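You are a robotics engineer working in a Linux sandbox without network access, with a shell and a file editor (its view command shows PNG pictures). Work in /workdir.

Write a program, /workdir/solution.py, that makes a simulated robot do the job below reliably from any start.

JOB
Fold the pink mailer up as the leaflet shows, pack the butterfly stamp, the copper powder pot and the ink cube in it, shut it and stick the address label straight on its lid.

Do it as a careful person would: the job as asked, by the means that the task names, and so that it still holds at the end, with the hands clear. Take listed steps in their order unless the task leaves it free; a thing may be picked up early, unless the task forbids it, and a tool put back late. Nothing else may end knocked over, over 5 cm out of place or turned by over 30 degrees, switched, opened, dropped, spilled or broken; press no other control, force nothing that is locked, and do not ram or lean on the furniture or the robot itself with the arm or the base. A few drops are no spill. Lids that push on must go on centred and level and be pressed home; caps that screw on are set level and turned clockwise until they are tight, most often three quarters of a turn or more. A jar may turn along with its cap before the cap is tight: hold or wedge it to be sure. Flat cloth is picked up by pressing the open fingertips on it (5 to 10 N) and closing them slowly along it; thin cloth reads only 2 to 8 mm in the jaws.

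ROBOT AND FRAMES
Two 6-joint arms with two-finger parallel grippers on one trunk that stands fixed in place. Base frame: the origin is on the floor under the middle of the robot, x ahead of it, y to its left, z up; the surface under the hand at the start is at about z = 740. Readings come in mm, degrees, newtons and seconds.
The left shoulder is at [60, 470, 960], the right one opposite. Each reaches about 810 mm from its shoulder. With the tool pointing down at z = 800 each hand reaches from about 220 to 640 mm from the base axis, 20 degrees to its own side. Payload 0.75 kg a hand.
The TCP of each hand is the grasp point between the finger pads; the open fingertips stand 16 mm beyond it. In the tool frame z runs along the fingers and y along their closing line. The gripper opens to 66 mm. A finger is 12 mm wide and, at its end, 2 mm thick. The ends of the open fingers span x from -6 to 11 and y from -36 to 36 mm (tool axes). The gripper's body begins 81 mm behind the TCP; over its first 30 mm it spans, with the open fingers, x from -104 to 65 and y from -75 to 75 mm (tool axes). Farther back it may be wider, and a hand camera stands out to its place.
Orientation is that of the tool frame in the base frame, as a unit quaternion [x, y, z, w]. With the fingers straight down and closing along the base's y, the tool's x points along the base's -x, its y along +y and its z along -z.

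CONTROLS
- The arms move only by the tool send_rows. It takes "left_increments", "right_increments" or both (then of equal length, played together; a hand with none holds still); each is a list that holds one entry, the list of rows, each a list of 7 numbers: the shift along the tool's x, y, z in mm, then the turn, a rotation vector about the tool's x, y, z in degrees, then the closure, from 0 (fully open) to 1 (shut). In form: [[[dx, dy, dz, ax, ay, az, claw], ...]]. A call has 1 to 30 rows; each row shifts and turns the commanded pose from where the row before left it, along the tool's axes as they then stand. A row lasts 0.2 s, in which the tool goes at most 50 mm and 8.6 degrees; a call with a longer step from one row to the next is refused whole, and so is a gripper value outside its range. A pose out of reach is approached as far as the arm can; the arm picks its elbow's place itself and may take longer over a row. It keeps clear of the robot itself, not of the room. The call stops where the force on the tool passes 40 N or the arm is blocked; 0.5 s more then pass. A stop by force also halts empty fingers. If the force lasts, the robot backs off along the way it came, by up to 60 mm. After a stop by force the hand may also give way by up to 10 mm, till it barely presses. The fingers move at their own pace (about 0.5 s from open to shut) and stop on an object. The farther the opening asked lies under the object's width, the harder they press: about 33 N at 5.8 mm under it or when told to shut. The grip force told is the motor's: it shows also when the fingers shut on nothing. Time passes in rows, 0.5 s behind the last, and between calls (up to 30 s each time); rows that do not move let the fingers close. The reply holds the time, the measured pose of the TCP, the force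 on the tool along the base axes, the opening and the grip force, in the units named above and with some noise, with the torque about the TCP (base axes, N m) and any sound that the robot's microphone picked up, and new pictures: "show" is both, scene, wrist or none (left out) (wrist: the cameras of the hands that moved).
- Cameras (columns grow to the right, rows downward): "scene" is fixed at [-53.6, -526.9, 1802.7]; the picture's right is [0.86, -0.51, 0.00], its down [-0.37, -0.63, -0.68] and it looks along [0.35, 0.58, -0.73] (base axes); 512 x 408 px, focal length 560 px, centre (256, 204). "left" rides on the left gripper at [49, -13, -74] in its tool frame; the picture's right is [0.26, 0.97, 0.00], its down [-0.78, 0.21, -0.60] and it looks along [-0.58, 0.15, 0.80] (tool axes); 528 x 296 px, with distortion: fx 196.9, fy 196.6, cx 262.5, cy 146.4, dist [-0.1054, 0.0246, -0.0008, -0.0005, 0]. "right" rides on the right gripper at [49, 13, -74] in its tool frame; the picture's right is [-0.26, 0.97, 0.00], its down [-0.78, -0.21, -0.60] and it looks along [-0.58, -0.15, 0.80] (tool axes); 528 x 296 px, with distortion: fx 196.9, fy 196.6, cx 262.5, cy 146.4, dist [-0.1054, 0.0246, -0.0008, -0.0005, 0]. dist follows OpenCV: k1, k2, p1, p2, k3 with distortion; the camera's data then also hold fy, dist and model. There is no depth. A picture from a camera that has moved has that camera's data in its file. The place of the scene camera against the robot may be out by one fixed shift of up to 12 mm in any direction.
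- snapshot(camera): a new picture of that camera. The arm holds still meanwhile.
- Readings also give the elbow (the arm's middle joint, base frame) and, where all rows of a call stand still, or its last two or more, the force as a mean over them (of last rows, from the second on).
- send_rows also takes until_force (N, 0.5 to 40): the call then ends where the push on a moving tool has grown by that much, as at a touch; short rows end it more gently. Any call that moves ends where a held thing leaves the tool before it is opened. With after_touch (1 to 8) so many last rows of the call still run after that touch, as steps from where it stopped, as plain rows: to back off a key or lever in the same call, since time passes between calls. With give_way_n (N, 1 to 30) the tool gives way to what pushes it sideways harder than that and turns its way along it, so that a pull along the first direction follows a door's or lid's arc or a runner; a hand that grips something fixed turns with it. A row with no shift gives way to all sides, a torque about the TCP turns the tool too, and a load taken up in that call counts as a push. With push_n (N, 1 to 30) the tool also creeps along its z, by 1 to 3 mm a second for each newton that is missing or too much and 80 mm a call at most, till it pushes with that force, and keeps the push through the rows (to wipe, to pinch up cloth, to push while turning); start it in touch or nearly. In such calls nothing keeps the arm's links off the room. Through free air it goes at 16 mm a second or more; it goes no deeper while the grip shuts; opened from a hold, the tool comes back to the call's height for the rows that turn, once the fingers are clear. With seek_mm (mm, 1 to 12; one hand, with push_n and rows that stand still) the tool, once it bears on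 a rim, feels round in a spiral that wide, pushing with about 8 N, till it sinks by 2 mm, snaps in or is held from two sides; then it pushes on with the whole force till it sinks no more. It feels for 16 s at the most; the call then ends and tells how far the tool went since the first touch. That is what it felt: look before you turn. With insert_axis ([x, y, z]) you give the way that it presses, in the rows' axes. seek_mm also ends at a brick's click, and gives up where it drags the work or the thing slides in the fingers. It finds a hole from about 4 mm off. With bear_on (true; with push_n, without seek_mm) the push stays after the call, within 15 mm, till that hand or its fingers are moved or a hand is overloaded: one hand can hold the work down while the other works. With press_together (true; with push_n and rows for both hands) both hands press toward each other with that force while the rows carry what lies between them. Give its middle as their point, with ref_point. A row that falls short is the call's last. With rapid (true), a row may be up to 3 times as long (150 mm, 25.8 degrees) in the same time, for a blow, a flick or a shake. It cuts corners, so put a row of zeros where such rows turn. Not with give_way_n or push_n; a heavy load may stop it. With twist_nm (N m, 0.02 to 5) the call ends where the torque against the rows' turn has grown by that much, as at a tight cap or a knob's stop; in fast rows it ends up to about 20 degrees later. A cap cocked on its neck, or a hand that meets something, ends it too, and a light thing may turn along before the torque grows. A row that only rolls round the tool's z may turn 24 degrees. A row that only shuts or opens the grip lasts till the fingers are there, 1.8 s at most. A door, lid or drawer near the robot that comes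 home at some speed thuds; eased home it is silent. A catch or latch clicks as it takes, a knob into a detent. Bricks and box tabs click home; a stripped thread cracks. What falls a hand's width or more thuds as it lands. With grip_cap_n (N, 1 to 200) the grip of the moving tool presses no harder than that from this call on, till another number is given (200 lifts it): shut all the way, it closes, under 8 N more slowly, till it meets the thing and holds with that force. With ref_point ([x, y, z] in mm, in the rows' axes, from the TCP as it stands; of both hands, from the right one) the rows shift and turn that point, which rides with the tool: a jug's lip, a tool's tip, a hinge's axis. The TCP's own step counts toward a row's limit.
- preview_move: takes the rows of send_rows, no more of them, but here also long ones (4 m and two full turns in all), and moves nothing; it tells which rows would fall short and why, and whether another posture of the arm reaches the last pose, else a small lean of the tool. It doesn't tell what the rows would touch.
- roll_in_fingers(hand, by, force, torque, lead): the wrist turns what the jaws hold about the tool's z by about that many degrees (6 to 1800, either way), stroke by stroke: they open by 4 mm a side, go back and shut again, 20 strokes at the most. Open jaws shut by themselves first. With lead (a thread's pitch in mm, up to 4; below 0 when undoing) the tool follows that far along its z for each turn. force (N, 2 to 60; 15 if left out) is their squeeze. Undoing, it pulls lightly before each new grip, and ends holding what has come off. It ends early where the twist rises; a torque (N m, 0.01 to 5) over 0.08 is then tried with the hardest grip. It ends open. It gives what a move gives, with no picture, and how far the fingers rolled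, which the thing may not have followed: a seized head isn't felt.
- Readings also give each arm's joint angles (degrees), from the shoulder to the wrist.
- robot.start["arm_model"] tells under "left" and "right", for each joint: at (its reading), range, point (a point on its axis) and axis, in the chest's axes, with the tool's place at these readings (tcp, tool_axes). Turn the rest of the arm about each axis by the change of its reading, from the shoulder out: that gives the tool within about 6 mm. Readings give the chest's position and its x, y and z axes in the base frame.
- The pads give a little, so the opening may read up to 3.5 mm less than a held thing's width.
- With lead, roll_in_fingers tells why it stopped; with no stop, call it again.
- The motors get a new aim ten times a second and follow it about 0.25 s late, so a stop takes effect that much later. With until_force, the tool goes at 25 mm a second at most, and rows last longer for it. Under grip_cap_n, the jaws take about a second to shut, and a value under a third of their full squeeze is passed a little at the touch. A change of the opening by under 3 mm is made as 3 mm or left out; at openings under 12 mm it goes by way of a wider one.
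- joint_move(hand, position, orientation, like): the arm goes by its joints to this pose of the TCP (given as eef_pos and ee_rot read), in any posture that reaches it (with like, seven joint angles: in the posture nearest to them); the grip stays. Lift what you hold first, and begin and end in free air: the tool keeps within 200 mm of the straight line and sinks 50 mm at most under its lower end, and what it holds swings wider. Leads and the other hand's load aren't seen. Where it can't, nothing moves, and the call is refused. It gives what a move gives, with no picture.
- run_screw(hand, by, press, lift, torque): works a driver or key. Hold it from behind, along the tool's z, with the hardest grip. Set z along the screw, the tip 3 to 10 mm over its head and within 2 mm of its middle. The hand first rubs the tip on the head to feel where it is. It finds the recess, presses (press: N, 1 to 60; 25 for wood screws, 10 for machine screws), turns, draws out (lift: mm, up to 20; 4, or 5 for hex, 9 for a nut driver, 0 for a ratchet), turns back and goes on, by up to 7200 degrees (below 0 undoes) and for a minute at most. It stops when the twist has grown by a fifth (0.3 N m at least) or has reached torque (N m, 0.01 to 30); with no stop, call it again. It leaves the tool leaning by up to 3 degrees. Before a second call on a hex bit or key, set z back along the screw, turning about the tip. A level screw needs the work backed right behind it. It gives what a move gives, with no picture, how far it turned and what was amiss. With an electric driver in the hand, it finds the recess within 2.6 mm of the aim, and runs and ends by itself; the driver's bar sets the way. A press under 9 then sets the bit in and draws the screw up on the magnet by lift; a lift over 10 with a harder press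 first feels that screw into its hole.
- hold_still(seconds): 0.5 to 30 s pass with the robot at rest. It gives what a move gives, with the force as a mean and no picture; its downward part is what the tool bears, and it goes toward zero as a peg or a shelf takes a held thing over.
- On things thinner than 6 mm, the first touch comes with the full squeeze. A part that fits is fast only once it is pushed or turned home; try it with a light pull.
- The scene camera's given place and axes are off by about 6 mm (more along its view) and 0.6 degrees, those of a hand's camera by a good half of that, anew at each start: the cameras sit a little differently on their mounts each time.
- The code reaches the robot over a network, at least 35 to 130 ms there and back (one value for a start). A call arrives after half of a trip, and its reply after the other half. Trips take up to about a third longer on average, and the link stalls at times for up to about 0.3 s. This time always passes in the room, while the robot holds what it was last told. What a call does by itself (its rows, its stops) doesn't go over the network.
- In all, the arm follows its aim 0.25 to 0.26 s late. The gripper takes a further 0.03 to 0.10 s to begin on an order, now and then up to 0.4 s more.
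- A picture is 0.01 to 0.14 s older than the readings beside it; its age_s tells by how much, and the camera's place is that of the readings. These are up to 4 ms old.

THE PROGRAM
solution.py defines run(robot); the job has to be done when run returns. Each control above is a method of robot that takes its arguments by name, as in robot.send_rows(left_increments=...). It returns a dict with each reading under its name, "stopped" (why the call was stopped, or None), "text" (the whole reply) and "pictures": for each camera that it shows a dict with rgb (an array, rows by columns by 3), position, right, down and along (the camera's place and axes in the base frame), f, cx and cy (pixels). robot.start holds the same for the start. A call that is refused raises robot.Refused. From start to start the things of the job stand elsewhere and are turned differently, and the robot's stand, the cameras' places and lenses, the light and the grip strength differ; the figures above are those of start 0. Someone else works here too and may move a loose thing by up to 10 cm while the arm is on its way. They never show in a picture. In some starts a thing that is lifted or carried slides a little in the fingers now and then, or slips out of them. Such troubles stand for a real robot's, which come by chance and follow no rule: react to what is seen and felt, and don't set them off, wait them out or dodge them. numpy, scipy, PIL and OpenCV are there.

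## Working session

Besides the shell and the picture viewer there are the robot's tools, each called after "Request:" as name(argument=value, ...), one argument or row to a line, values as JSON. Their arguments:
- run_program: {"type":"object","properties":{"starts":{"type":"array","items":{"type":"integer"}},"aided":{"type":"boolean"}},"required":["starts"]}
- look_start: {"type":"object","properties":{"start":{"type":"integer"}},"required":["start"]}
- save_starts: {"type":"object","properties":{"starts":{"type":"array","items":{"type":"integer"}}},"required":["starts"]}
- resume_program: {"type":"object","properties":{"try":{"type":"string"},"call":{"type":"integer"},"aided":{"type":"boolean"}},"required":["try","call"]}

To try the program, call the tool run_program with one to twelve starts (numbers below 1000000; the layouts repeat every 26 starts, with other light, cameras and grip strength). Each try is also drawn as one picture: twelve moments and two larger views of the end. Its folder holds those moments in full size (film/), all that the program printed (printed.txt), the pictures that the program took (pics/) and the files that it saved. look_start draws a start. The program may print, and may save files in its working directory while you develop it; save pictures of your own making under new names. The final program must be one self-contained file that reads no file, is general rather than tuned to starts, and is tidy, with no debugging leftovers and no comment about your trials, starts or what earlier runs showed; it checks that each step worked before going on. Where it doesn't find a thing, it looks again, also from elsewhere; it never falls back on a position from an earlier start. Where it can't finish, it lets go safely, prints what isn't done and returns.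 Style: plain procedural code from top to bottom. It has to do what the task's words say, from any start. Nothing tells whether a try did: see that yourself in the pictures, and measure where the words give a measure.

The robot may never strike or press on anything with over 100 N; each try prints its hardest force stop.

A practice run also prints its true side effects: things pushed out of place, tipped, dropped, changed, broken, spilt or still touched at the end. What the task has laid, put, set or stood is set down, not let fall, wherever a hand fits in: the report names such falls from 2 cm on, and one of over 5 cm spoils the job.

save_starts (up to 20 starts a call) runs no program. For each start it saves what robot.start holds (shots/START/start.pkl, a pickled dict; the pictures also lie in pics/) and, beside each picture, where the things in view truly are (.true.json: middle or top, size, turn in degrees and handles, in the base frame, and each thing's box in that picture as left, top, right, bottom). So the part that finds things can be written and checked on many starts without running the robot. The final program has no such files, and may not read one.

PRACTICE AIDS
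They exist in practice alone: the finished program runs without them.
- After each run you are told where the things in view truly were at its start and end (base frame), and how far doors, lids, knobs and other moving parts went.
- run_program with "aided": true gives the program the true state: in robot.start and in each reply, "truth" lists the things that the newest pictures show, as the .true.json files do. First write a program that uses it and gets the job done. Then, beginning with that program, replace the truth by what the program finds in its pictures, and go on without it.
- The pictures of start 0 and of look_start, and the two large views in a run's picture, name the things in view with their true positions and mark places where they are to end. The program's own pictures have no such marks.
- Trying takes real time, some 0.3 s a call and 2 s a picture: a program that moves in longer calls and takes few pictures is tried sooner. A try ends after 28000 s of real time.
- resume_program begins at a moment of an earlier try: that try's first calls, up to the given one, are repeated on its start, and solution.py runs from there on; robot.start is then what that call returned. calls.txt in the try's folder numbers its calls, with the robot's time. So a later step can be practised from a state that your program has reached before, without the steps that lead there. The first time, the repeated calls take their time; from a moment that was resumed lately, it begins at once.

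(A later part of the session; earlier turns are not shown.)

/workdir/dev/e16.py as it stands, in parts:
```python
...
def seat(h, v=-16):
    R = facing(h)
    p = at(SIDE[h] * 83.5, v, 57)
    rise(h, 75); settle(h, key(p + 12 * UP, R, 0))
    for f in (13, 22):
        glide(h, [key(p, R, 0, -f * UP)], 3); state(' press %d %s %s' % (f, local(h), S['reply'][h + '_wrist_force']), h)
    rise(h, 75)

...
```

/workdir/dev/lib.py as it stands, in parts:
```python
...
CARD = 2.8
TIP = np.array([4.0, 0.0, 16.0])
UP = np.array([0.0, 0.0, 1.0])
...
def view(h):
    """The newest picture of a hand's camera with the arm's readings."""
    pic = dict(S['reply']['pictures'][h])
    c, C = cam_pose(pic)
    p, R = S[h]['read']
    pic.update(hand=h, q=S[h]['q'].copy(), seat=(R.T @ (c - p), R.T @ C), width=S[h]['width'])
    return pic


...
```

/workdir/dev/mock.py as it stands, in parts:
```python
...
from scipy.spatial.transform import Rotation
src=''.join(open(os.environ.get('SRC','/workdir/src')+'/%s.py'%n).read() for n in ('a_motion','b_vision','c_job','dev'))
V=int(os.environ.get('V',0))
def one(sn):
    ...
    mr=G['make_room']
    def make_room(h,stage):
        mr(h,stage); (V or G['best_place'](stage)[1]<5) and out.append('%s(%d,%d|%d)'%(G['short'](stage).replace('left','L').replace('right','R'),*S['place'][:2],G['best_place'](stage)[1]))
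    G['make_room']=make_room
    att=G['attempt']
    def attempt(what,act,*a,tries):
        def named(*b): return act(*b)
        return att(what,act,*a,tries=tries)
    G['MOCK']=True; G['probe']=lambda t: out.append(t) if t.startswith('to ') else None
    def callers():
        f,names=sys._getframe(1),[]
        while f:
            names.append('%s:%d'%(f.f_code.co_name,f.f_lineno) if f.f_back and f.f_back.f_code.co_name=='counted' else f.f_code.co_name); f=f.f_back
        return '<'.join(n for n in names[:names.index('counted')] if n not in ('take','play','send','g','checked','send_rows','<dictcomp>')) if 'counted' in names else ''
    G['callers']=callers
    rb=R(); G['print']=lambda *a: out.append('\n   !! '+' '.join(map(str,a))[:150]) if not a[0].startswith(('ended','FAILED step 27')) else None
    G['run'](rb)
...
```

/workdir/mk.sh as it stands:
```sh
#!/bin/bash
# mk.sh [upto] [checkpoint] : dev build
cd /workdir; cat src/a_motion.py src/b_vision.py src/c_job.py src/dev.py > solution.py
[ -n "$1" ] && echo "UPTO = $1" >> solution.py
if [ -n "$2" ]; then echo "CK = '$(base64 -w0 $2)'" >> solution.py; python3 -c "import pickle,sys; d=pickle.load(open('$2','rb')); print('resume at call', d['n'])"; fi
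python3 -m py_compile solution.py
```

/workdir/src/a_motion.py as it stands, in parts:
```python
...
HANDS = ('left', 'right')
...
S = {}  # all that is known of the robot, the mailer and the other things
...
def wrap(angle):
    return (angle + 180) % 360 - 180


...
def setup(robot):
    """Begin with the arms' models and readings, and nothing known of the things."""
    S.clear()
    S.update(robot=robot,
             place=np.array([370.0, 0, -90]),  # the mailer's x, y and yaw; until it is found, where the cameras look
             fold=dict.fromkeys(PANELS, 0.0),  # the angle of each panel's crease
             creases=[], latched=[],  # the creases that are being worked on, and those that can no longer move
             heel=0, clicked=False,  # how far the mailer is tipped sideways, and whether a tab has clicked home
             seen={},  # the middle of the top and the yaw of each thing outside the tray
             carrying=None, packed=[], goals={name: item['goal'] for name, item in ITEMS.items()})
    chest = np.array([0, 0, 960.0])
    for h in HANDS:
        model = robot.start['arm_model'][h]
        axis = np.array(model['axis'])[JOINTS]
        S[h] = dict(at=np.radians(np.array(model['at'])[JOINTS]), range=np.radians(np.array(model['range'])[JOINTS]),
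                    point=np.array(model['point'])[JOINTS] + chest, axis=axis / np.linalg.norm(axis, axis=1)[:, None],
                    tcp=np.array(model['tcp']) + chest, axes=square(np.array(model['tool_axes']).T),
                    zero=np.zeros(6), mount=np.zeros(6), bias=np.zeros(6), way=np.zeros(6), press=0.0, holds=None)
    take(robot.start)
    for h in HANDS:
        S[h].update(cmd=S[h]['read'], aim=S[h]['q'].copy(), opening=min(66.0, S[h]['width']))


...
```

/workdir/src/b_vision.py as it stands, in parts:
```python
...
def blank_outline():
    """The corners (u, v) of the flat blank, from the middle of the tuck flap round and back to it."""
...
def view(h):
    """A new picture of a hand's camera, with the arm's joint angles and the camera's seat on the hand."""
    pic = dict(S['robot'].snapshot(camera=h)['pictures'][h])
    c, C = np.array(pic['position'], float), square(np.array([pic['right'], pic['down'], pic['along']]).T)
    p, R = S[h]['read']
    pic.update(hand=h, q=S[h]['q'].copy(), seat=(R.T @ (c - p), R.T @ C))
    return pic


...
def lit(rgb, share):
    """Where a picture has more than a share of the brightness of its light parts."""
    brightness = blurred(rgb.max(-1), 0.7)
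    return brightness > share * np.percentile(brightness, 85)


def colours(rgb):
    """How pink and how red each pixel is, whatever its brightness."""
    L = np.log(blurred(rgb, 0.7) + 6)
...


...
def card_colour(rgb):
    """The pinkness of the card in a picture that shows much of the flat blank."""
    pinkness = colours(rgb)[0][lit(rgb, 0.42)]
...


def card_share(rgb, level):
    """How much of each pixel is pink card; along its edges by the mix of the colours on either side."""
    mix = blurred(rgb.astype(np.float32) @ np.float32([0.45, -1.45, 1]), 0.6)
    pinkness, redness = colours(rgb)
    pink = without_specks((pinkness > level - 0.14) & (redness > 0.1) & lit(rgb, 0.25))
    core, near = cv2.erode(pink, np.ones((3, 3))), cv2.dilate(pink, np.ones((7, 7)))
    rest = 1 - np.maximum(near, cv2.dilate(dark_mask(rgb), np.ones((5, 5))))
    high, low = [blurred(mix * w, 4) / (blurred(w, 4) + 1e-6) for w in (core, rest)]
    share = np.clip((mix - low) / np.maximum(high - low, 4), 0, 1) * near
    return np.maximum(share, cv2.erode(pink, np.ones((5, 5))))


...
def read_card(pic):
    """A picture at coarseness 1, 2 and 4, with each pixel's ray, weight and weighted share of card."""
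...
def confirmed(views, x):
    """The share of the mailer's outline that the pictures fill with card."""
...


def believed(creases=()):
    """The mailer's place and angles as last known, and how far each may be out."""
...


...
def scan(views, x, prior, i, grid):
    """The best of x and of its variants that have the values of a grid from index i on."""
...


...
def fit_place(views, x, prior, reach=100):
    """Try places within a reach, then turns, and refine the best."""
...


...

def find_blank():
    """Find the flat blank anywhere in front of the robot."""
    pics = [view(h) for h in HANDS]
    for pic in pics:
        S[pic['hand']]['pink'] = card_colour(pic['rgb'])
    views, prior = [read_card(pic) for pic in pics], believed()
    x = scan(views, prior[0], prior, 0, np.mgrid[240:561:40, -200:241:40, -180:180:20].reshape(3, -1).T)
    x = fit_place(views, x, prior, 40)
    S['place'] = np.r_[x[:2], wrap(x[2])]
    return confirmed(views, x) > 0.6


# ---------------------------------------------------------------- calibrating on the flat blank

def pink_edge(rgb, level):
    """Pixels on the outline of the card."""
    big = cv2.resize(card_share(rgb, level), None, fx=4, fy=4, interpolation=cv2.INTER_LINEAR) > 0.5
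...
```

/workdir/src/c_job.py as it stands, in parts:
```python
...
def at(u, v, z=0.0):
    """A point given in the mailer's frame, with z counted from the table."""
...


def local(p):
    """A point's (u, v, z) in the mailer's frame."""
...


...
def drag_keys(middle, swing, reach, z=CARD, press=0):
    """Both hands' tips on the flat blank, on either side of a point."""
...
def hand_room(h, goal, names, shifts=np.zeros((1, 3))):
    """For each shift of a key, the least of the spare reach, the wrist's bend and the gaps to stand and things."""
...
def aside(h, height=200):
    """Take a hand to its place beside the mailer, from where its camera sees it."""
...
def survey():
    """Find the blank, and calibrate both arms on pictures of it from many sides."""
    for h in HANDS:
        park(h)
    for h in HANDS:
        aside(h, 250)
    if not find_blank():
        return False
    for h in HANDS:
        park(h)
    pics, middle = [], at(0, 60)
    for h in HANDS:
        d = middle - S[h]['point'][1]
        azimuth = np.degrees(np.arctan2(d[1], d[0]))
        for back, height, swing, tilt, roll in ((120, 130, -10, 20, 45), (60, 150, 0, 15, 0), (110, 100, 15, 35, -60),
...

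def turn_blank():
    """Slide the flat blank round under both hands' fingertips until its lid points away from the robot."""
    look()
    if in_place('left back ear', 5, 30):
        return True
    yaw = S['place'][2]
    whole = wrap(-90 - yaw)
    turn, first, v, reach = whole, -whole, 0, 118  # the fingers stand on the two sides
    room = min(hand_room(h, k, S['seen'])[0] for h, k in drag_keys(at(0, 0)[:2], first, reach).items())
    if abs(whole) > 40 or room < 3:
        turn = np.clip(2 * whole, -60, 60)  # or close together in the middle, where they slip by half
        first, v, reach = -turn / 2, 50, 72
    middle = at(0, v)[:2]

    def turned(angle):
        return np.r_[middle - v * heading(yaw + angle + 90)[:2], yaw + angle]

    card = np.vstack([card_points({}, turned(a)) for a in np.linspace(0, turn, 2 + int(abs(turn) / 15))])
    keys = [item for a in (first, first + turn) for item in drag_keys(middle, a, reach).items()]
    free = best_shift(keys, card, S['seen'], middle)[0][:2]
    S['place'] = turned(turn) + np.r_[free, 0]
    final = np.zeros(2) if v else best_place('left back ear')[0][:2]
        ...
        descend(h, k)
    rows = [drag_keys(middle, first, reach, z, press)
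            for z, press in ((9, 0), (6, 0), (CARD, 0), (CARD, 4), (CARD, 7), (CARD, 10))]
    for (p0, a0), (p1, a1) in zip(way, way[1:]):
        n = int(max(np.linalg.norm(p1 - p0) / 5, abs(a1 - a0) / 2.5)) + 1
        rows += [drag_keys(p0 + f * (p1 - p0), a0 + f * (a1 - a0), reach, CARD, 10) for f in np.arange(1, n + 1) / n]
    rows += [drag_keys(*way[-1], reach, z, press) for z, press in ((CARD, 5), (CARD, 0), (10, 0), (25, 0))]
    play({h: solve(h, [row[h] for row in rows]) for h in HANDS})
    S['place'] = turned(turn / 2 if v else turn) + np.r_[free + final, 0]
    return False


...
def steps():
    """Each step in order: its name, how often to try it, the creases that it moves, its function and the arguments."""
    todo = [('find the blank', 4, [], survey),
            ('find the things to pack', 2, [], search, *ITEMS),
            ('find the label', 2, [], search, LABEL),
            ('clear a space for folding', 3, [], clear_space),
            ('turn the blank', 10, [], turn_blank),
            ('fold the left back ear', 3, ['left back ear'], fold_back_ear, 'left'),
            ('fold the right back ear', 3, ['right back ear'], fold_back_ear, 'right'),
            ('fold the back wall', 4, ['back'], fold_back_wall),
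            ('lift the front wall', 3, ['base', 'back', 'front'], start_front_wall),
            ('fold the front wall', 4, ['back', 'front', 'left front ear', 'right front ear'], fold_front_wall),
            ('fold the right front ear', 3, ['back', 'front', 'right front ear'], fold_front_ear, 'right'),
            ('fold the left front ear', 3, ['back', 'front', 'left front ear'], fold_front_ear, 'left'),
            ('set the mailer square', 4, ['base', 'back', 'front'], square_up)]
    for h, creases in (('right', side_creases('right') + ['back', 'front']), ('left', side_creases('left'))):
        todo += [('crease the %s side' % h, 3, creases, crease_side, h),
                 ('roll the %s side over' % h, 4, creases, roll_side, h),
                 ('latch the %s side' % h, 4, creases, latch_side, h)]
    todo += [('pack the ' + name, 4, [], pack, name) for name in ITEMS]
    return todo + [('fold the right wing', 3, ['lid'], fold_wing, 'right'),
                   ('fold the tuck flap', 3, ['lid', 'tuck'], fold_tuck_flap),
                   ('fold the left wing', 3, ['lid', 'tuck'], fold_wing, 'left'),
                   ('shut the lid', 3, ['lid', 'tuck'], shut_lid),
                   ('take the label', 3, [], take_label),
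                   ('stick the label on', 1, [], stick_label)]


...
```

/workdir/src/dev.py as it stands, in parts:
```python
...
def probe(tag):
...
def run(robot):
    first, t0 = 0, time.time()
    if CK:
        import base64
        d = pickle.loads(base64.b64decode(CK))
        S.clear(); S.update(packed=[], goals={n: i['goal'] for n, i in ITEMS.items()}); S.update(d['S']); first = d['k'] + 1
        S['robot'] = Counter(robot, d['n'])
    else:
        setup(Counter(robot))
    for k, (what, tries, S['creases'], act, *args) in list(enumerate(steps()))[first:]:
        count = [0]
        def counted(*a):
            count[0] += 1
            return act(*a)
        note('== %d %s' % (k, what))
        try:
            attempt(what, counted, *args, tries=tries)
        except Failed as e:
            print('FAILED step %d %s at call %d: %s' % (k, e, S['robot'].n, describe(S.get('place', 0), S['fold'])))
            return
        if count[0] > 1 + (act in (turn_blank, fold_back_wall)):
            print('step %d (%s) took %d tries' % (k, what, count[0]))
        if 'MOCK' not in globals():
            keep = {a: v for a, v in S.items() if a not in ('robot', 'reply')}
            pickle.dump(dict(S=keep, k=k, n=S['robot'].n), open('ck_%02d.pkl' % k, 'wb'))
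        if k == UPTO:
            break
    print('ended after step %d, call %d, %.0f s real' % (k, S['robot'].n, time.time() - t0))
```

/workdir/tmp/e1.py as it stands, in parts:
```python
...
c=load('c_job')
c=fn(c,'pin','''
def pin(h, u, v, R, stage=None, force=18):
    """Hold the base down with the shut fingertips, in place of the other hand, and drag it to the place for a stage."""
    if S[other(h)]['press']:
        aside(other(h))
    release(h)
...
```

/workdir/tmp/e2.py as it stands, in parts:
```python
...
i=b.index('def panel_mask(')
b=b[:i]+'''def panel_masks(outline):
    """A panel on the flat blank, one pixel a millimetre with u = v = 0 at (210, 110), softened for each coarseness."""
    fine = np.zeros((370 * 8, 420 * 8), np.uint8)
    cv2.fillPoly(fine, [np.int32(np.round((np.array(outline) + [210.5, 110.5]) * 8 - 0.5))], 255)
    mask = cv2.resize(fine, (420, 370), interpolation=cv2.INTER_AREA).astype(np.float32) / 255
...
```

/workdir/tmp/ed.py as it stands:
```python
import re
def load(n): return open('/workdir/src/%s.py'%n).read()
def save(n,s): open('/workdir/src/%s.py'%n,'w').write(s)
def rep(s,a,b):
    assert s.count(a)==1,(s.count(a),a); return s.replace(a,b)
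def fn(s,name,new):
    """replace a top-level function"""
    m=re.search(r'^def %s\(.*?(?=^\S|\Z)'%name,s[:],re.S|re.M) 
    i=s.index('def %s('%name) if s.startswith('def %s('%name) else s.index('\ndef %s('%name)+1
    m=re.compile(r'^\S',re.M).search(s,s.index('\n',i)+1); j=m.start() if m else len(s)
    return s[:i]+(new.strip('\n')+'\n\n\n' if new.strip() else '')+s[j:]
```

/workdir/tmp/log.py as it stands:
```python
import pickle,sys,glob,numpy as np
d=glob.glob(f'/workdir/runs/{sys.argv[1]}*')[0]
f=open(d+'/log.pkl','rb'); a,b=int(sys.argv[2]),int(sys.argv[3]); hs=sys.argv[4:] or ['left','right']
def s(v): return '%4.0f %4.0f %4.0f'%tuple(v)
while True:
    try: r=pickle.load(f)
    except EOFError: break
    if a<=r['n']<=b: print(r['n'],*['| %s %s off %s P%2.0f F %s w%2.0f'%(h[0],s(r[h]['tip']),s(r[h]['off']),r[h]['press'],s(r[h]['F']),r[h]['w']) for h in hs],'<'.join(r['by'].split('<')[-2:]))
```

View /workdir/tmp/c.png

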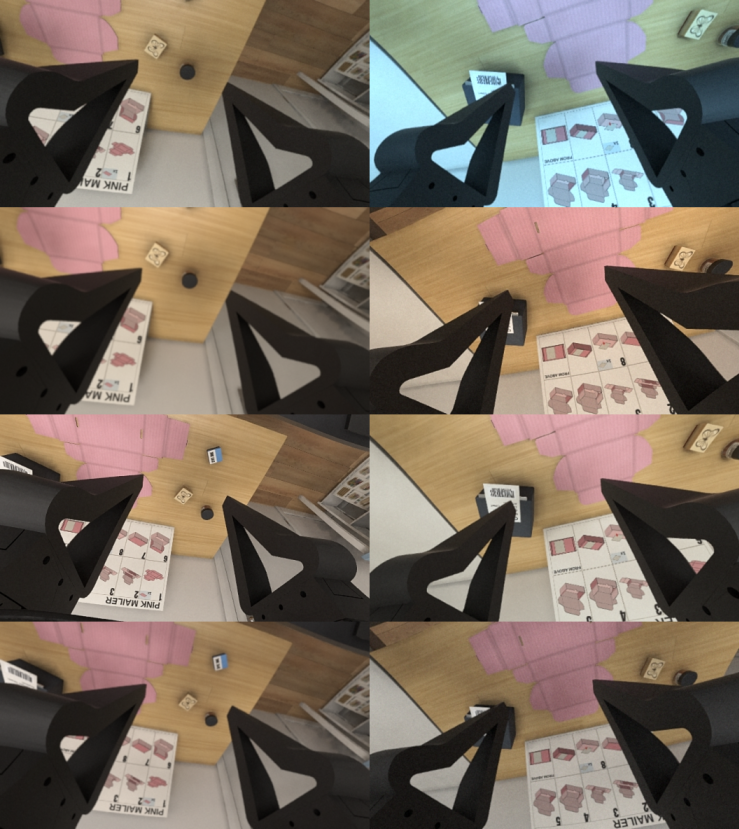

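```bash
cd /workdir && python3 - <<'E'
import sys; sys.path.insert(0,'tmp')
from ed import *
a=load('a_motion')
a=rep(a,"""                    zero=np.zeros(6), mount=np.zeros(6), bias=np.zeros(6), way=np.zeros(6), press=0.0, holds=None)""",
"""                    zero=np.zeros(6), mount=np.zeros(6), gain=np.ones(3), bias=np.zeros(6), way=np.zeros(6),
                    press=0.0, holds=None)""")
a=rep(a,"""TIP = np.array""","""CARD_HUE = np.array([1.35, 1.0, 1.04])  # its red, green and blue without a camera's colour cast
TIP = np.array""")
save('a_motion',a)
b=load('b_vision')
b=rep(b,'''    """A new picture of a hand's camera, with the arm's joint angles and the camera's seat on the hand."""''','''    """A new, white-balanced picture of a hand's camera, with the arm's joint angles and the camera's seat."""''')
b=rep(b,"""    pic.update(hand=h, q=S[h]['q'].copy(), seat=(R.T @ (c - p), R.T @ C))
""","""    pic.update(hand=h, q=S[h]['q'].copy(), seat=(R.T @ (c - p), R.T @ C),
               rgb=np.uint8(np.minimum(np.array(pic['rgb']) * S[h]['gain'] + 0.5, 255)))
""")
b=rep(b,'''def card_share(''','''def white_balance(rgb):
    """The gains that give the card its hue in a picture that shows much of the flat blank."""
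    colour = np.median(rgb[lit(rgb, 0.42) & (np.abs(colours(rgb)[0] - card_colour(rgb)) < 0.07)], axis=0)
    return CARD_HUE * colour[1] / colour


def card_share(''')
b=fn(b,'find_blank','''
def find_blank():
    """Find the flat blank anywhere in front of the robot."""
    for h in HANDS:
        S[h]['gain'] = S[h]['gain'] * white_balance(view(h)['rgb'])
    pics = [view(h) for h in HANDS]
    for pic in pics:
        S[pic['hand']]['pink'] = card_colour(pic['rgb'])
    views, prior = [read_card(pic) for pic in pics], believed()
    x = scan(views, prior[0], prior, 0, np.mgrid[240:561:40, -200:241:40, -180:180:20].reshape(3, -1).T)
    x = fit_place(views, x, prior, 40)
    if confirmed(views, x) < 0.6:
        return False
    S['place'] = np.r_[x[:2], wrap(x[2])]
    return True
''')
save('b_vision',b)
s=load('c_job')
s=rep(s,"""    for h in HANDS:
        aside(h, 250)
    if not find_blank():
        return False
""","""    for height in (250, 300, 200):
        for h in HANDS:
            aside(h, height)
        if find_blank():
            break
    else:
        return False
""")
save('c_job',s)
E
python3 tmp/log.py 093_start1021 100 130 left | cut -c1-170; python3 tmp/log.py 093_start1021 100 130 right | cut -c1-170; ls runs/093_start1021/film
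```

```text
101 | l  -78   35  112 off    0    1    2 P 0 F    1  -12    1 w 0 descend<turn_blank:1560
102 | l  -77   34   12 off    1    0    0 P 0 F   -1    1    4 w 0 descend<turn_blank:1560
103 | l  -77   34   11 off    0   -2   -2 P 0 F    0   -0    4 w 0 descend<turn_blank:1560
104 | l  -77   33   11 off    1   -2   -2 P 0 F    0   -1    3 w 0 descend<turn_blank:1560
105 | l  -77   33   11 off    1   -2   -2 P 0 F   -0   -1    3 w 0 descend<turn_blank:1560
106 | l  -48   -8    2 off  -35   13  -23 P 0 F   -5   13    4 w 0 turn_blank:1567
107 | l  -15  -23   20 off   -2   -3   -5 P 0 F   -0   -3   -7 w 0 turn_blank:1567
108 | l   22  -21   85 off   -2   -3   -5 P 0 F    1   -1   -7 w 0 look<turn_blank:1537
109 | l   51 -161  202 off   -0    1    2 P 0 F   -5   10    0 w66 look<turn_blank:1537
110 | l   51 -162  202 off    1    0    0 P 0 F   -4    9    0 w66 look<turn_blank:1537
111 | l   51 -162  201 off    1   -1   -0 P 0 F   -3    7   -0 w66 look<turn_blank:1537
114 | l  -74   44  112 off    3    1    2 P 0 F   -1   -9    2 w 0 descend<turn_blank:1560
115 | l  -77   42   13 off    0   -2    1 P 0 F    0    1    4 w 0 descend<turn_blank:1560
116 | l  -78   44   12 off   -0    0   -0 P 0 F   -1  -11    4 w 0 descend<turn_blank:1560
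117 | l  -78   45   12 off   -1    0   -0 P 0 F   -0   -9    4 w 0 descend<turn_blank:1560
118 | l  -78   46   12 off   -1    1   -0 P 0 F   -0   -7    4 w 0 descend<turn_blank:1560
119 | l  -78   46   12 off   -0    1   -0 P 0 F   -0   -7    3 w 0 descend<turn_blank:1560
120 | l  -78   46   12 off   -1    1   -0 P 0 F    0   -6    4 w 0 descend<turn_blank:1560
121 | l  -56   -1    2 off  -33   17  -23 P 0 F   -2   15    4 w 0 turn_blank:1567
122 | l  -27  -22   20 off   -3   -4   -5 P 0 F   -1   -1   -7 w 0 turn_blank:1567
123 | l   12  -25   85 off   -2   -4   -5 P 0 F   -0    0   -8 w 0 look<turn_blank:1537
124 | l   27 -167  202 off    0    1    1 P 0 F   -3   10   -1 w66 look<turn_blank:1537
125 | l   27 -168  202 off    1   -0    0 P 0 F   -1    9   -1 w66 look<turn_blank:1537
126 | l   27 -169  201 off    1   -1   -0 P 0 F   -1    8   -1 w66 look<turn_blank:1537
129 | l  -68   43  112 off    3   -1    2 P 0 F   -2  -12    0 w 0 descend<turn_blank:1560
130 | l  -73   43   12 off   -1   -0   -0 P 0 F   -1   -2    4 w 0 descend<turn_blank:1560
101 | r  132   81  201 off    2   -0    0 P 0 F   -5   -1   -2 w66 descend<turn_blank:1560
102 | r  132   81  201 off    2   -0    1 P 0 F   -5   -1   -2 w66 descend<turn_blank:1560
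103 | r   56   81  114 off   -2   -1    4 P 0 F   10    3    1 w 0 descend<turn_blank:1560
104 | r   59   81   12 off    1   -2    0 P 0 F   -3   -1    4 w 0 descend<turn_blank:1560
105 | r   58   82   11 off    1    0   -1 P 0 F    5    0    3 w 0 descend<turn_blank:1560
106 | r   48   96    3 off   35  -25  -22 P 0 F   14   -4   18 w 0 turn_blank:1567
107 | r   14  119   22 off    1   -2   -3 P 0 F   -6   -1   -6 w 0 turn_blank:1567
108 | r  -22  117   23 off    2   -1   -2 P 0 F   -5   -4   -5 w 0 look<turn_blank:1537
109 | r  -22  117   24 off    2   -1   -1 P 0 F   -4   -3   -5 w 0 look<turn_blank:1537
110 | r  -20  118   86 off    4    0   -5 P 0 F    1   -0   -6 w 0 look<turn_blank:1537
111 | r  106  133  202 off    0    0    2 P 0 F   -6   -7   -2 w66 look<turn_blank:1537
114 | r  143   48  202 off    1   -1    1 P 0 F   -6   -2   -1 w66 descend<turn_blank:1560
115 | r  143   48  202 off    1   -1    1 P 0 F   -5   -2   -4 w66 descend<turn_blank:1560
116 | r  143   48  202 off    1   -1    1 P 0 F   -4   -1   -2 w66 descend<turn_blank:1560
117 | r   62   72  112 off   -2    0    2 P 0 F   12    1    1 w 0 descend<turn_blank:1560
118 | r   65   69   11 off    1   -2   -1 P 0 F    1    1    4 w 0 descend<turn_blank:1560
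119 | r   64   73   11 off    0    2   -1 P 0 F    1    1    0 w 0 descend<turn_blank:1560
120 | r   64   72   12 off   -0    0   -0 P 0 F    1   -0   -3 w 0 descend<turn_blank:1560
121 | r   53   89    2 off   29  -29  -23 P 0 F   15   -7   17 w 0 turn_blank:1567
122 | r   23  114   24 off   -0   -4   -1 P 0 F   -7   -1   -5 w 0 turn_blank:1567
123 | r  -11  118   24 off    2   -3   -1 P 0 F   -4   -3   -5 w 0 look<turn_blank:1537
124 | r  -12  118   26 off    2   -3    0 P 0 F   -4   -3   -5 w 0 look<turn_blank:1537
125 | r  -12  119   88 off    2   -2   -2 P 0 F   -0    2   -7 w 0 look<turn_blank:1537
126 | r  126  114  202 off    1   -1    2 P 0 F   -7   -8   -1 w66 look<turn_blank:1537
129 | r  149   21  202 off    1   -1    0 P 0 F   -7   -1   -1 w66 descend<turn_blank:1560
130 | r  149   21  202 off    2   -1    0 P 0 F   -7   -2   -1 w66 descend<turn_blank:1560
00_0s.png
01_26s.png
02_56s.png
03_83s.png
04_108s.png
05_140s.png
06_180s.png
07_228s.png
08_296s.png
09_374s.png
10_467s.png
11_562s.png
```

View /workdir/runs/093_start1021/film.png

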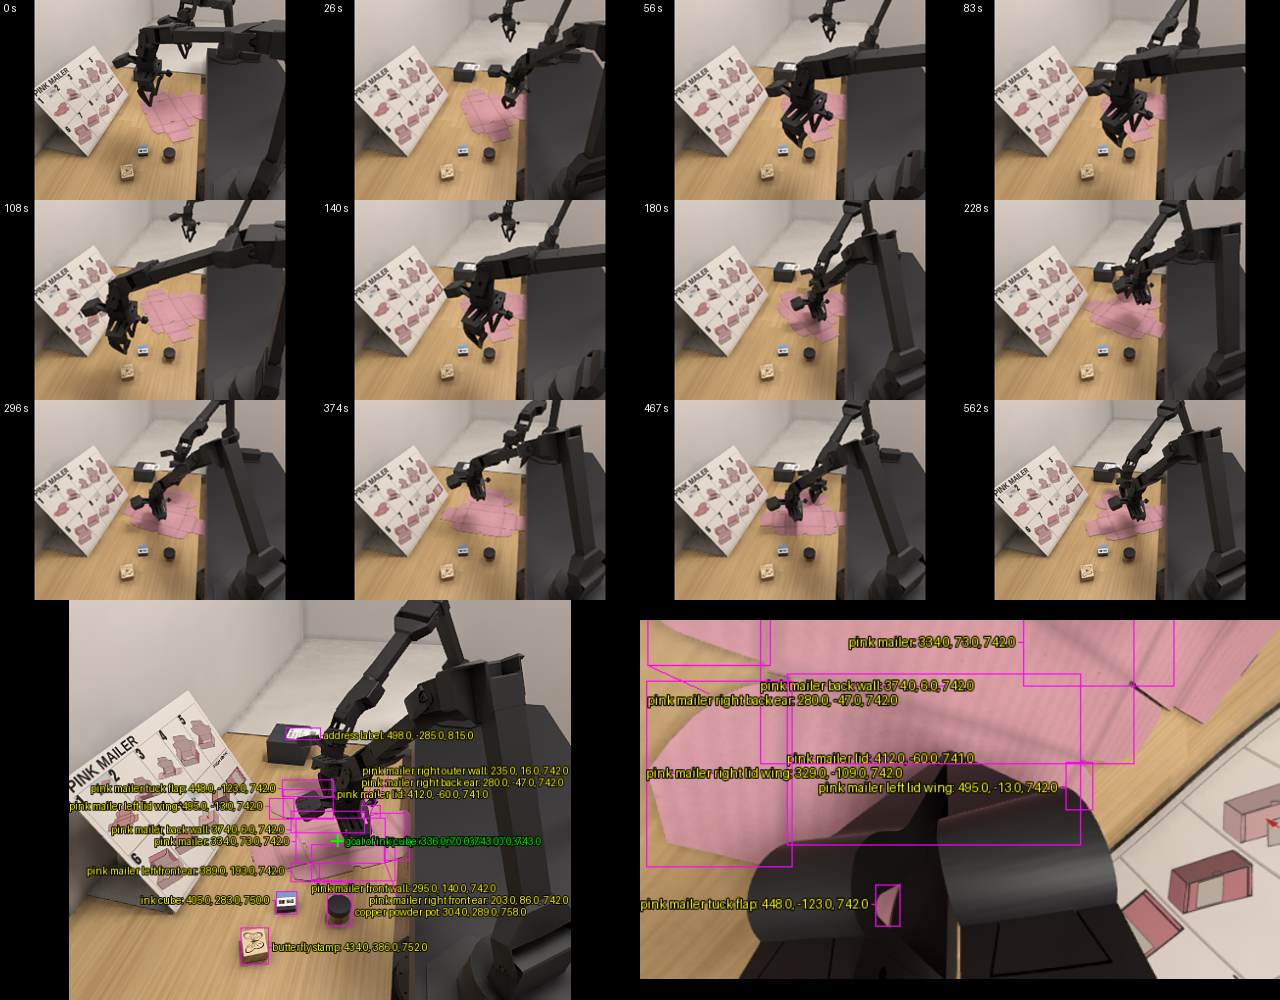

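```bash
cd /workdir && python3 - <<'E'
import cv2, numpy as np
ims=[cv2.imread(f'runs/093_start1021/film/{n}.png') for n in ('04_108s','07_228s','09_374s','11_562s')]
print(ims[0].shape)
h,w=ims[0].shape[:2]
ims=[cv2.resize(i[int(h*.35):int(h*.85),int(w*.3):int(w*.8)],None,fx=2,fy=2,interpolation=cv2.INTER_CUBIC) for i in ims]
cv2.imwrite('tmp/c.png',np.vstack([np.hstack(ims[:2]),np.hstack(ims[2:])]))
E
for r in runs/*start{7,15,33,41}; do [ -f $r/notes.txt ] && echo $r && grep turn_blank $r/notes.txt | cut -c1-70; done
```

```text
(400, 640, 3)
runs/061_start7
  43 [357.  16. 119.]  | moved [0.  0.  0.1] | unknown F Lfe Lout Ltop
  58 [353.  45. 151.]  | moved [ 39.1   3.6 -28.9] | unknown F Lfe Lbe
  74 [346.  63. 179.]  | moved [ 43.   18.5 -31.2] | unknown Lfe Lbe L
  88 [ 343.   69. -153.]  | moved [  40.6   30.6 -392.1] | unknown Lbe
 103 [ 323.   65. -122.]  | moved [ 27.8  37.2 -29.5] | unknown B lid 
 119 [ 301.   34. -101.]  | moved [ 10.8  18.6 -11.1] | unknown B lid 
 132 [299.  25. -96.]  | moved [ 3.7  9.6 -6. ] | unknown B lid Lbe | 
 146 [298.  22. -94.]  | moved [ 2.7  6.6 -4.1] | unknown B lid Lbe | 
runs/062_start7
  43 [357.  16. 119.]  | moved [0.  0.  0.1] | unknown F Lfe Lout Ltop
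  57 [353.  47. 153.]  | moved [14.2 12.5  3.2] | unknown F Lfe Lbe Lo
  69 [ 346.   67. -176.]  | moved [  18.3   14.5 -358.8] | unknown Lfe
  84 [ 337.   68. -143.]  | moved [15.5  9.4  3.5] | unknown Lbe Lout 
  99 [ 311.   56. -103.]  | moved [11.8  6.9  9.2] | unknown B lid Lbe
 110 [306.  53. -93.]  | moved [ 5.6  8.1 -3.4] | unknown B lid Lbe | 
runs/063_start7
  44 [357.  16. 120.]  | moved [0.  0.  0.1] | unknown F Lfe Lout Ltop
  58 [350.  47. 154.]  | moved [11.2 12.6  4.4] | unknown F Lfe Lbe Lo
  73 [ 347.   67. -176.]  | moved [  22.4   15.  -360. ] | unknown Lfe
  87 [ 347.   73. -146.]  | moved [24.5 14.4  0. ] | unknown Lbe Lout 
 102 [ 315.   59. -108.]  | moved [14.6  7.2  8.4] | unknown B lid Lbe
 116 [304.  52. -93.]  | moved [ 3.7  7.2 -3.4] | unknown B lid Lbe | 
runs/066_start7
  44 [357.  16. 119.]  | moved [0.  0.  0.1] | unknown F Lfe Lout Ltop
  59 [350.  46. 154.]  | moved [11.2 11.5  5. ] | unknown F Lfe Lbe Lo
  75 [ 343.   66. -173.]  | moved [  18.5   15.3 -357.7] | unknown Lfe
  90 [ 334.   67. -140.]  | moved [15.  10.6  3.5] | unknown lid Lbe L
 114 [ 306.   54. -108.]  | moved [0. 0. 0.] | unknown B lid Lbe | tur
 127 [302.  49. -93.]  | moved [ 2.1  4.3 -3. ] | unknown B lid Lbe | 
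runs/065_start15
  44 [424.  43.  79.]  | moved [ 0.  0. -0.] | unknown F B lid Lfe Rfe
  60 [397.   4.  46.]  | moved [ 24.1 -18.   -2.9] | unknown F Rfe Rbe
  74 [378. -24.  16.]  | moved [ 28.9 -15.8   0. ] | unknown F Rfe Rbe
  87 [353. -40. -13.]  | moved [ 29.7 -16.2   0.6] | unknown Rfe Rbe R
 102 [338. -30. -42.]  | moved [ 27.  -13.4   1.1] | unknown lid Rbe R
 128 [309. -15. -61.]  | moved [0. 0. 0.] | unknown B lid Rbe Rin | tu
 142 [311. -19. -86.]  | moved [10.7 -3.7  3.9] | unknown B lid Lbe Rb
runs/077_start33
  70 [359.  15. 119.]  | moved [ 1.  1. -0.] err [ 1.   1.  -0.1]  | t
  82 [356.  47. 151.]  | moved [16. 14.  2.] err [ 1.   1.  -0.2]  | t
  96 [354.  67. 178.]  | moved [23. 14. -3.] err [1.  1.  0.2]  | turn
 110 [ 357.   77. -156.]  | moved [  28.   15. -364.] err [ 1.   1.  -
 124 [ 325.   73. -125.]  | moved [21. 14.  1.] err [1.  1.  0.1]  | t
 139 [311.  58. -96.]  | moved [11. 13. -6.] err [ 2.  1. -0.]  | turn
 151 [304.  52. -93.]  | moved [ 4.  7. -3.] err [ 1.   1.  -0.4]  | t
runs/078_start41
  70 [423.  43.  79.]  | moved [-0. -0. -0.] err [-0.  -0.  -0.1]  | t
  85 [400.   6.  48.]  | moved [ 28. -16.  -1.] err [-0.   1.   0.1]  
  99 [377. -22.  19.]  | moved [ 26. -14.   1.] err [-1.   0.   0.1]  
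 114 [356. -39.  -5.]  | moved [ 30. -15.   6.] err [-1.  1.  0.]  | t
 127 [347. -33. -32.]  | moved [ 31. -21.   3.] err [-1.  0. -0.]  | t
 143 [325.  -8. -64.]  | moved [ 24. -19.  -2.] err [-1.   0.   0.2]  
 159 [312. -14. -85.]  | moved [ 7. -4.  5.] err [-0.   0.   0.1]  | t
 173 [304. -12. -87.]  | moved [ 4. -2.  3.] err [-0.   1.   0.1]  | t
```

View /workdir/tmp/c.png

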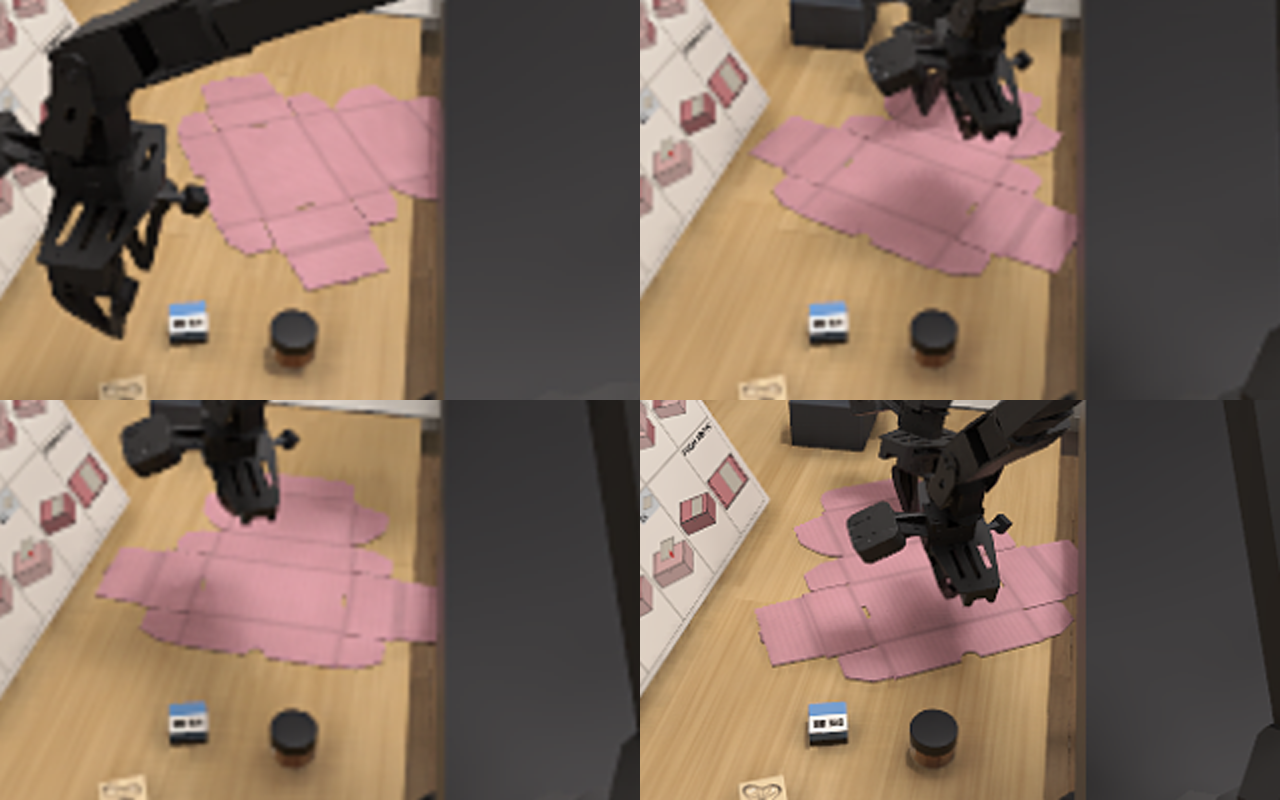

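```bash
cd /workdir && python3 - <<'E'
import sys; sys.path.insert(0,'tmp')
from ed import *
s=load('c_job')
s=rep(s,'''def turn_blank():''','''def footing(v, swing, reach):
    """The least of the hands' room and of the fingertips' distance from the edge, for a drag of the flat blank."""
    outline = np.float32(blank_outline())
    return min(min(hand_room(h, k, S['seen'])[0], cv2.pointPolygonTest(outline, local(k[0])[:2], True) - 12)
               for h, k in drag_keys(at(0, v)[:2], swing, reach).items())


def turn_blank():''')
s=rep(s,"""    turn, first, v, reach = whole, -whole, 0, 118  # the fingers stand on the two sides
    room = min(hand_room(h, k, S['seen'])[0] for h, k in drag_keys(at(0, 0)[:2], first, reach).items())
    if abs(whole) > 40 or room < 3:
        turn = np.clip(2 * whole, -60, 60)  # or close together in the middle, where they slip by half
        first, v, reach = -turn / 2, 50, 72
""","""    turn, first, v, reach = whole, -whole, 0, 118  # the fingers stand on the two sides
    if abs(whole) > 40 or footing(v, first, reach) < 3:  # or about the middle; the farther apart, the less they slip
        turn, v = np.clip(1.3 * whole, -50, 50), 50
        options = [(swing - turn / 2, reach) for reach in range(126, 71, -9) for swing in (0, -6, 6)]
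        first, reach = max(options, key=lambda option: min(footing(v, *option), 3))
    probe('turn %.0f from %.0f v %d reach %d' % (turn, first, v, reach))
""")
s=rep(s,"turned(turn / 2 if v else turn)","turned(0.7 * turn if v else turn)")
s=rep(s,"('turn the blank', 10,","('turn the blank', 16,")
save('c_job',s)
d=load('dev')
d=rep(d,"S.update(d['S']); first","S.update(d['S']); [S[h].setdefault('gain', np.ones(3)) for h in HANDS]; first")
save('dev',d)
E
sed -i "s/t.startswith('to ')/t.startswith(('to ','turn '))/" dev/mock.py
(python3 dev/mock.py 7 & python3 dev/mock.py 15; wait); ./mk.sh 4 runs/093_start1021/ck_03.pkl
```

```text
 7 turn 50 from -25 v 50 reach 126 turn 50 from -25 v 50 reach 126 turn 50 from -25 v 50 reach 126 turn 50 from -31 v 50 reach 117 turn 14 from -1 v 50 reach 117 
   !! step 4 (turn the blank) took 6 tries B(315,-5|2) e90/0 c50/0 e90/0 c50/0 e90/0 c50/0 calls 504 t 1284 sum 75842.6388
      fold_back_wall r stand 2
15 turn -50 from 31 v 50 reach 126 turn -50 from 25 v 50 reach 126 turn -50 from 25 v 50 reach 126 turn -50 from 19 v 50 reach 126 turn -38 from 19 v 50 reach 117 
   !! step 4 (turn the blank) took 6 tries B(310,55|3) e90/0 c50/1 e90/0 c50/0 e90/0 c50/0 calls 505 t 1298 sum 77946.5260
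      fold_back_wall r stand 3, pack l leaflet -16
resume at call 66
```

Request:
resume_program(
  try="093_start1021",
  call=66,
  aided=true,
)

```text
start 1021: the program ran to its end; ended at 311 s after 64 calls; force stops 0; side effects: none; picture: runs/097_start1021/film.png
truly, at the start (base frame, mm): pink mailer middle [360.0, 17.0, 741.0], turned 120.0 degrees; butterfly stamp middle [434.0, 386.0, 752.0], turned -65.0 degrees; pink mailer inside top [356.0, 15.0, 743.0], turned 120.0 degrees; copper powder pot middle [304.0, 289.0, 758.0], turned 84.0 degrees; ink cube middle [405.0, 283.0, 750.0], turned 16.0 degrees; address label middle [498.0, -285.0, 815.0], turned -89.0 degrees; pink mailer right front ear middle [373.0, 148.0, 741.0], turned to -0.0 degrees (shut 90.0, open 0.0); pink mailer right inner wall middle [274.0, 168.0, 741.0], turned to 0.0 degrees (shut 90.0, open 0.0); pink mailer right wall top middle [288.0, 143.0, 741.0], turned to 0.0 degrees (shut 90.0, open 0.0); pink mailer right outer wall middle [303.0, 117.0, 741.0], turned to -0.0 degrees (shut 90.0, open 0.0); pink mailer back wall middle [292.0, -22.0, 741.0], turned to -0.0 degrees (shut 90.0, open 0.0); pink mailer lid middle [225.0, -60.0, 741.0], turned to -0.0 degrees (shut 90.0, open 0.0); pink mailer right back ear middle [240.0, 72.0, 741.0], turned to 0.0 degrees (shut 90.0, open 0.0); pink mailer left back ear middle [346.0, -114.0, 741.0], turned to 0.0 degrees (shut 90.0, open 0.0); pink mailer front wall middle [427.0, 55.0, 741.0], turned to 0.0 degrees (shut 90.0, open 0.0); pink mailer right lid wing middle [177.0, 24.0, 741.0], turned to 0.0 degrees (shut 90.0, open 0.0)
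truly, at the end (base frame, mm): pink mailer middle [304.0, 19.0, 742.0], turned -85.0 degrees; butterfly stamp middle [434.0, 386.0, 752.0], turned -65.0 degrees; pink mailer inside top [308.0, 20.0, 743.0], turned -85.0 degrees; copper powder pot middle [304.0, 289.0, 758.0], turned 84.0 degrees; ink cube middle [405.0, 283.0, 750.0], turned 16.0 degrees; address label middle [498.0, -285.0, 815.0], turned -89.0 degrees; pink mailer left front ear middle [219.0, 120.0, 742.0], turned to 0.1 degrees (shut 90.0, open 0.0); pink mailer right front ear middle [237.0, -94.0, 742.0], turned to 0.0 degrees (shut 90.0, open 0.0); pink mailer left wall top middle [292.0, 164.0, 742.0], turned to 0.1 degrees (shut 90.0, open 0.0); pink mailer left inner wall middle [289.0, 193.0, 742.0], turned to 0.0 degrees (shut 90.0, open 0.0); pink mailer left outer wall middle [294.0, 134.0, 742.0], turned to 0.0 degrees (shut 90.0, open 0.0); pink mailer right wall top middle [316.0, -125.0, 742.0], turned to 0.1 degrees (shut 90.0, open 0.0); pink mailer right outer wall middle [314.0, -95.0, 742.0], turned to 0.0 degrees (shut 90.0, open 0.0); pink mailer right inner wall middle [319.0, -154.0, 742.0], turned to 0.0 degrees (shut 90.0, open 0.0); pink mailer front wall middle [226.0, 13.0, 742.0], turned to 0.0 degrees (shut 90.0, open 0.0); pink mailer left back ear middle [371.0, 133.0, 742.0], turned to 0.2 degrees (shut 90.0, open 0.0)
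truly, parts that move: pink mailer right front ear turns from 90 (shut) to 0 (open) degrees: -0 at the start, -0 to -0 on the way, 0 at the end; pink mailer right inner wall turns from 90 (shut) to 0 (open) degrees: 0 at the start, 0 to 0 on the way, 0 at the end; pink mailer right wall top turns from 90 (shut) to 0 (open) degrees: 0 at the start, 0 to 0.1 on the way, 0.1 at the end; pink mailer right outer wall turns from 90 (shut) to 0 (open) degrees: -0 at the start, -0 to -0 on the way, 0 at the end; pink mailer back wall turns from 90 (shut) to 0 (open) degrees: -0 at the start, -0 to -0 on the way, -0 at the end; pink mailer lid turns from 90 (shut) to 0 (open) degrees: -0 at the start, -0 to -0 on the way, 0 at the end; pink mailer right back ear turns from 90 (shut) to 0 (open) degrees: 0 at the start, -0.1 to 0.2 on the way, -0 at the end; pink mailer left back ear turns from 90 (shut) to 0 (open) degrees: 0 at the start, 0 to 0.2 on the way, 0.2 at the end
step 4 (turn the blank) took 5 tries
ended after step 4, call 130, 152 s real
```

```bash
cd /workdir && cut -c1-140 runs/097_start1021/notes.txt; ls runs | tail -5; cat runs/094_start1024/notes.txt 2>/dev/null | cut -c1-200 | tail -20;  cat runs/092_start1023/printed.txt | cut -c1-300; cat runs/092_start1024/printed.txt | cut -c1-300; tail -5 runs/092_start1024/calls.txt | cut -c1-200
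```

```text
  66 == 4 turn the blank
  70 [358.  15. 119.]  | moved [ 1.  0. -0.] err [ 1.   0.  -0.1]  | turn_blank:1560
  71   probe turn 50 from -25 v 50 reach 126 [-1. -0.  0.]  | l off [-2.  0.  1.] w66.0 r off [-1. -1.  1.] w66.0 
  83 [343.  45. 159.]  | moved [7. 9. 5.] err [ 1.  0. -0.]  | turn_blank:1560
  84   probe turn 50 from -25 v 50 reach 126 [-1. -0.  0.]  | l off [ 1. -1.  0.] w66.0 r off [-0.  1. -0.] w65.5 
  98 [ 336.   59. -166.]  | moved [  23.   12. -361.] err [ 2.   0.  -0.2]  | turn_blank:1560
  99   probe turn 50 from -25 v 50 reach 126 [-2. -0.  0.]  | l off [-0. -1. -0.] w65.5 r off [0. 0. 0.] w66.0 
 115 [ 318.   47. -126.]  | moved [8. 3. 5.] err [1.  0.  0.1]  | turn_blank:1560
 116   probe turn 47 from -24 v 50 reach 117 [-1. -0. -0.]  | l off [-0. -2. -0.] w66.0 r off [0. 0. 0.] w66.0 
 130 [302.  18. -86.]  | moved [ 7. -0.  8.] err [1. 1. 0.]  | turn_blank:1560
093_start1022
093_start1023
093_start1024
094_start1024
097_start1021
 568 [408.   2. -94.] Lout=90 Ltop=81 Lin=98 Lbe=89 Lwing=101 F=90 B=90 Rwing=93 tuck=55 Lfe=89 | moved [-1.  0. -3.] err [ 1.  -1.  -1.1]  | look:1227
 569 pin [-104.7  -16.9   25.1] [-2.3, 1.6, 2.0]
 573   probe behind  [-1.  1.  1.] Lout=90 Ltop=81 Lin=98 tuck=55 Lwing=101 Rwing=93 F=90 B=90 Rtop=92 | l off [-0. -1. -1.] w0.0 r off [ 0. -0. -0.] w0.0 CLICK
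 575   probe lid0    [-5.  1. -1.] Lout=90 Ltop=81 Lin=98 tuck=55 lid=3 Lwing=101 Rwing=93 F=90 B=90 Rtop=92 | l off [-1. -1. -1.] w0.0 r off [ 2.  2. -2.] w0.0 CLICK
 575 pin [-105.2  -17.8   23.9] [-1.7, 1.4, 2.4] [14.6, 10.8, -1.7]
 577   probe lid20   [-24.   4.  -4.] Lout=90 Ltop=81 Lin=98 tuck=55 lid=7 Lwing=101 Rwing=93 B=91 F=90 Rtop=92 | l off [-1. -1. -2.] w0.0 r off [1. 3. 1.] w0.0 CLICK
 577 pin [-105.3  -17.9   23.6] [-1.7, 1.9, 1.5] [12.1, 9.7, -0.8]
 579   probe lid40   [-36.   7.  -7.] Lout=90 Ltop=81 Lin=98 lid=16 tuck=55 Lwing=101 Rwing=93 B=92 Rtop=92 F=90 | l off [-1. -1. -2.] w0.0 r off [0. 6. 8.] w0.0 CLICK
 579 pin [-105.3  -18.    23.4] [-2.2, 1.4, 1.8] [9.0, 9.1, 1.1]
 581   probe lid60   [-40.   8.  -8.] lid=37 Lout=90 Lin=98 Ltop=81 tuck=55 Lwing=101 Rwing=93 B=92 Rtop=92 F=90 | l off [-1. -1. -2.] w0.0 r off [-1.  3.  7.] w0.0 CLICK
 581 pin [-105.3  -17.9   23.3] [-1.0, 0.4, 1.6] [2.1, 0.7, 4.9]
 583   probe lid80   [-40.   8.  -8.] lid=59 Lout=90 Lin=98 Ltop=81 Lwing=101 tuck=55 Rwing=93 B=92 F=90 Rtop=92 | l off [-1. -1. -2.] w0.0 r off [-2.  2. 10.] w0.0 CLICK
 583 pin [-105.4  -18.    23.1] [-2.8, 1.2, 2.9] [1.2, 2.1, 8.3]
Trouble while trying to pack the ink cube: the ink cube is not in the fingers
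Stopped: could not shut the lid. Not done: shut the lid; take the label; stick the label on.
Stopped: could not shut the lid. Not done: shut the lid; take the label; stick the label on.
620 1339.1 s send_rows
621 1342.1 s send_rows
622 1344.7 s send_rows
623 1344.7 s snapshot
624 1344.9 s snapshot
```

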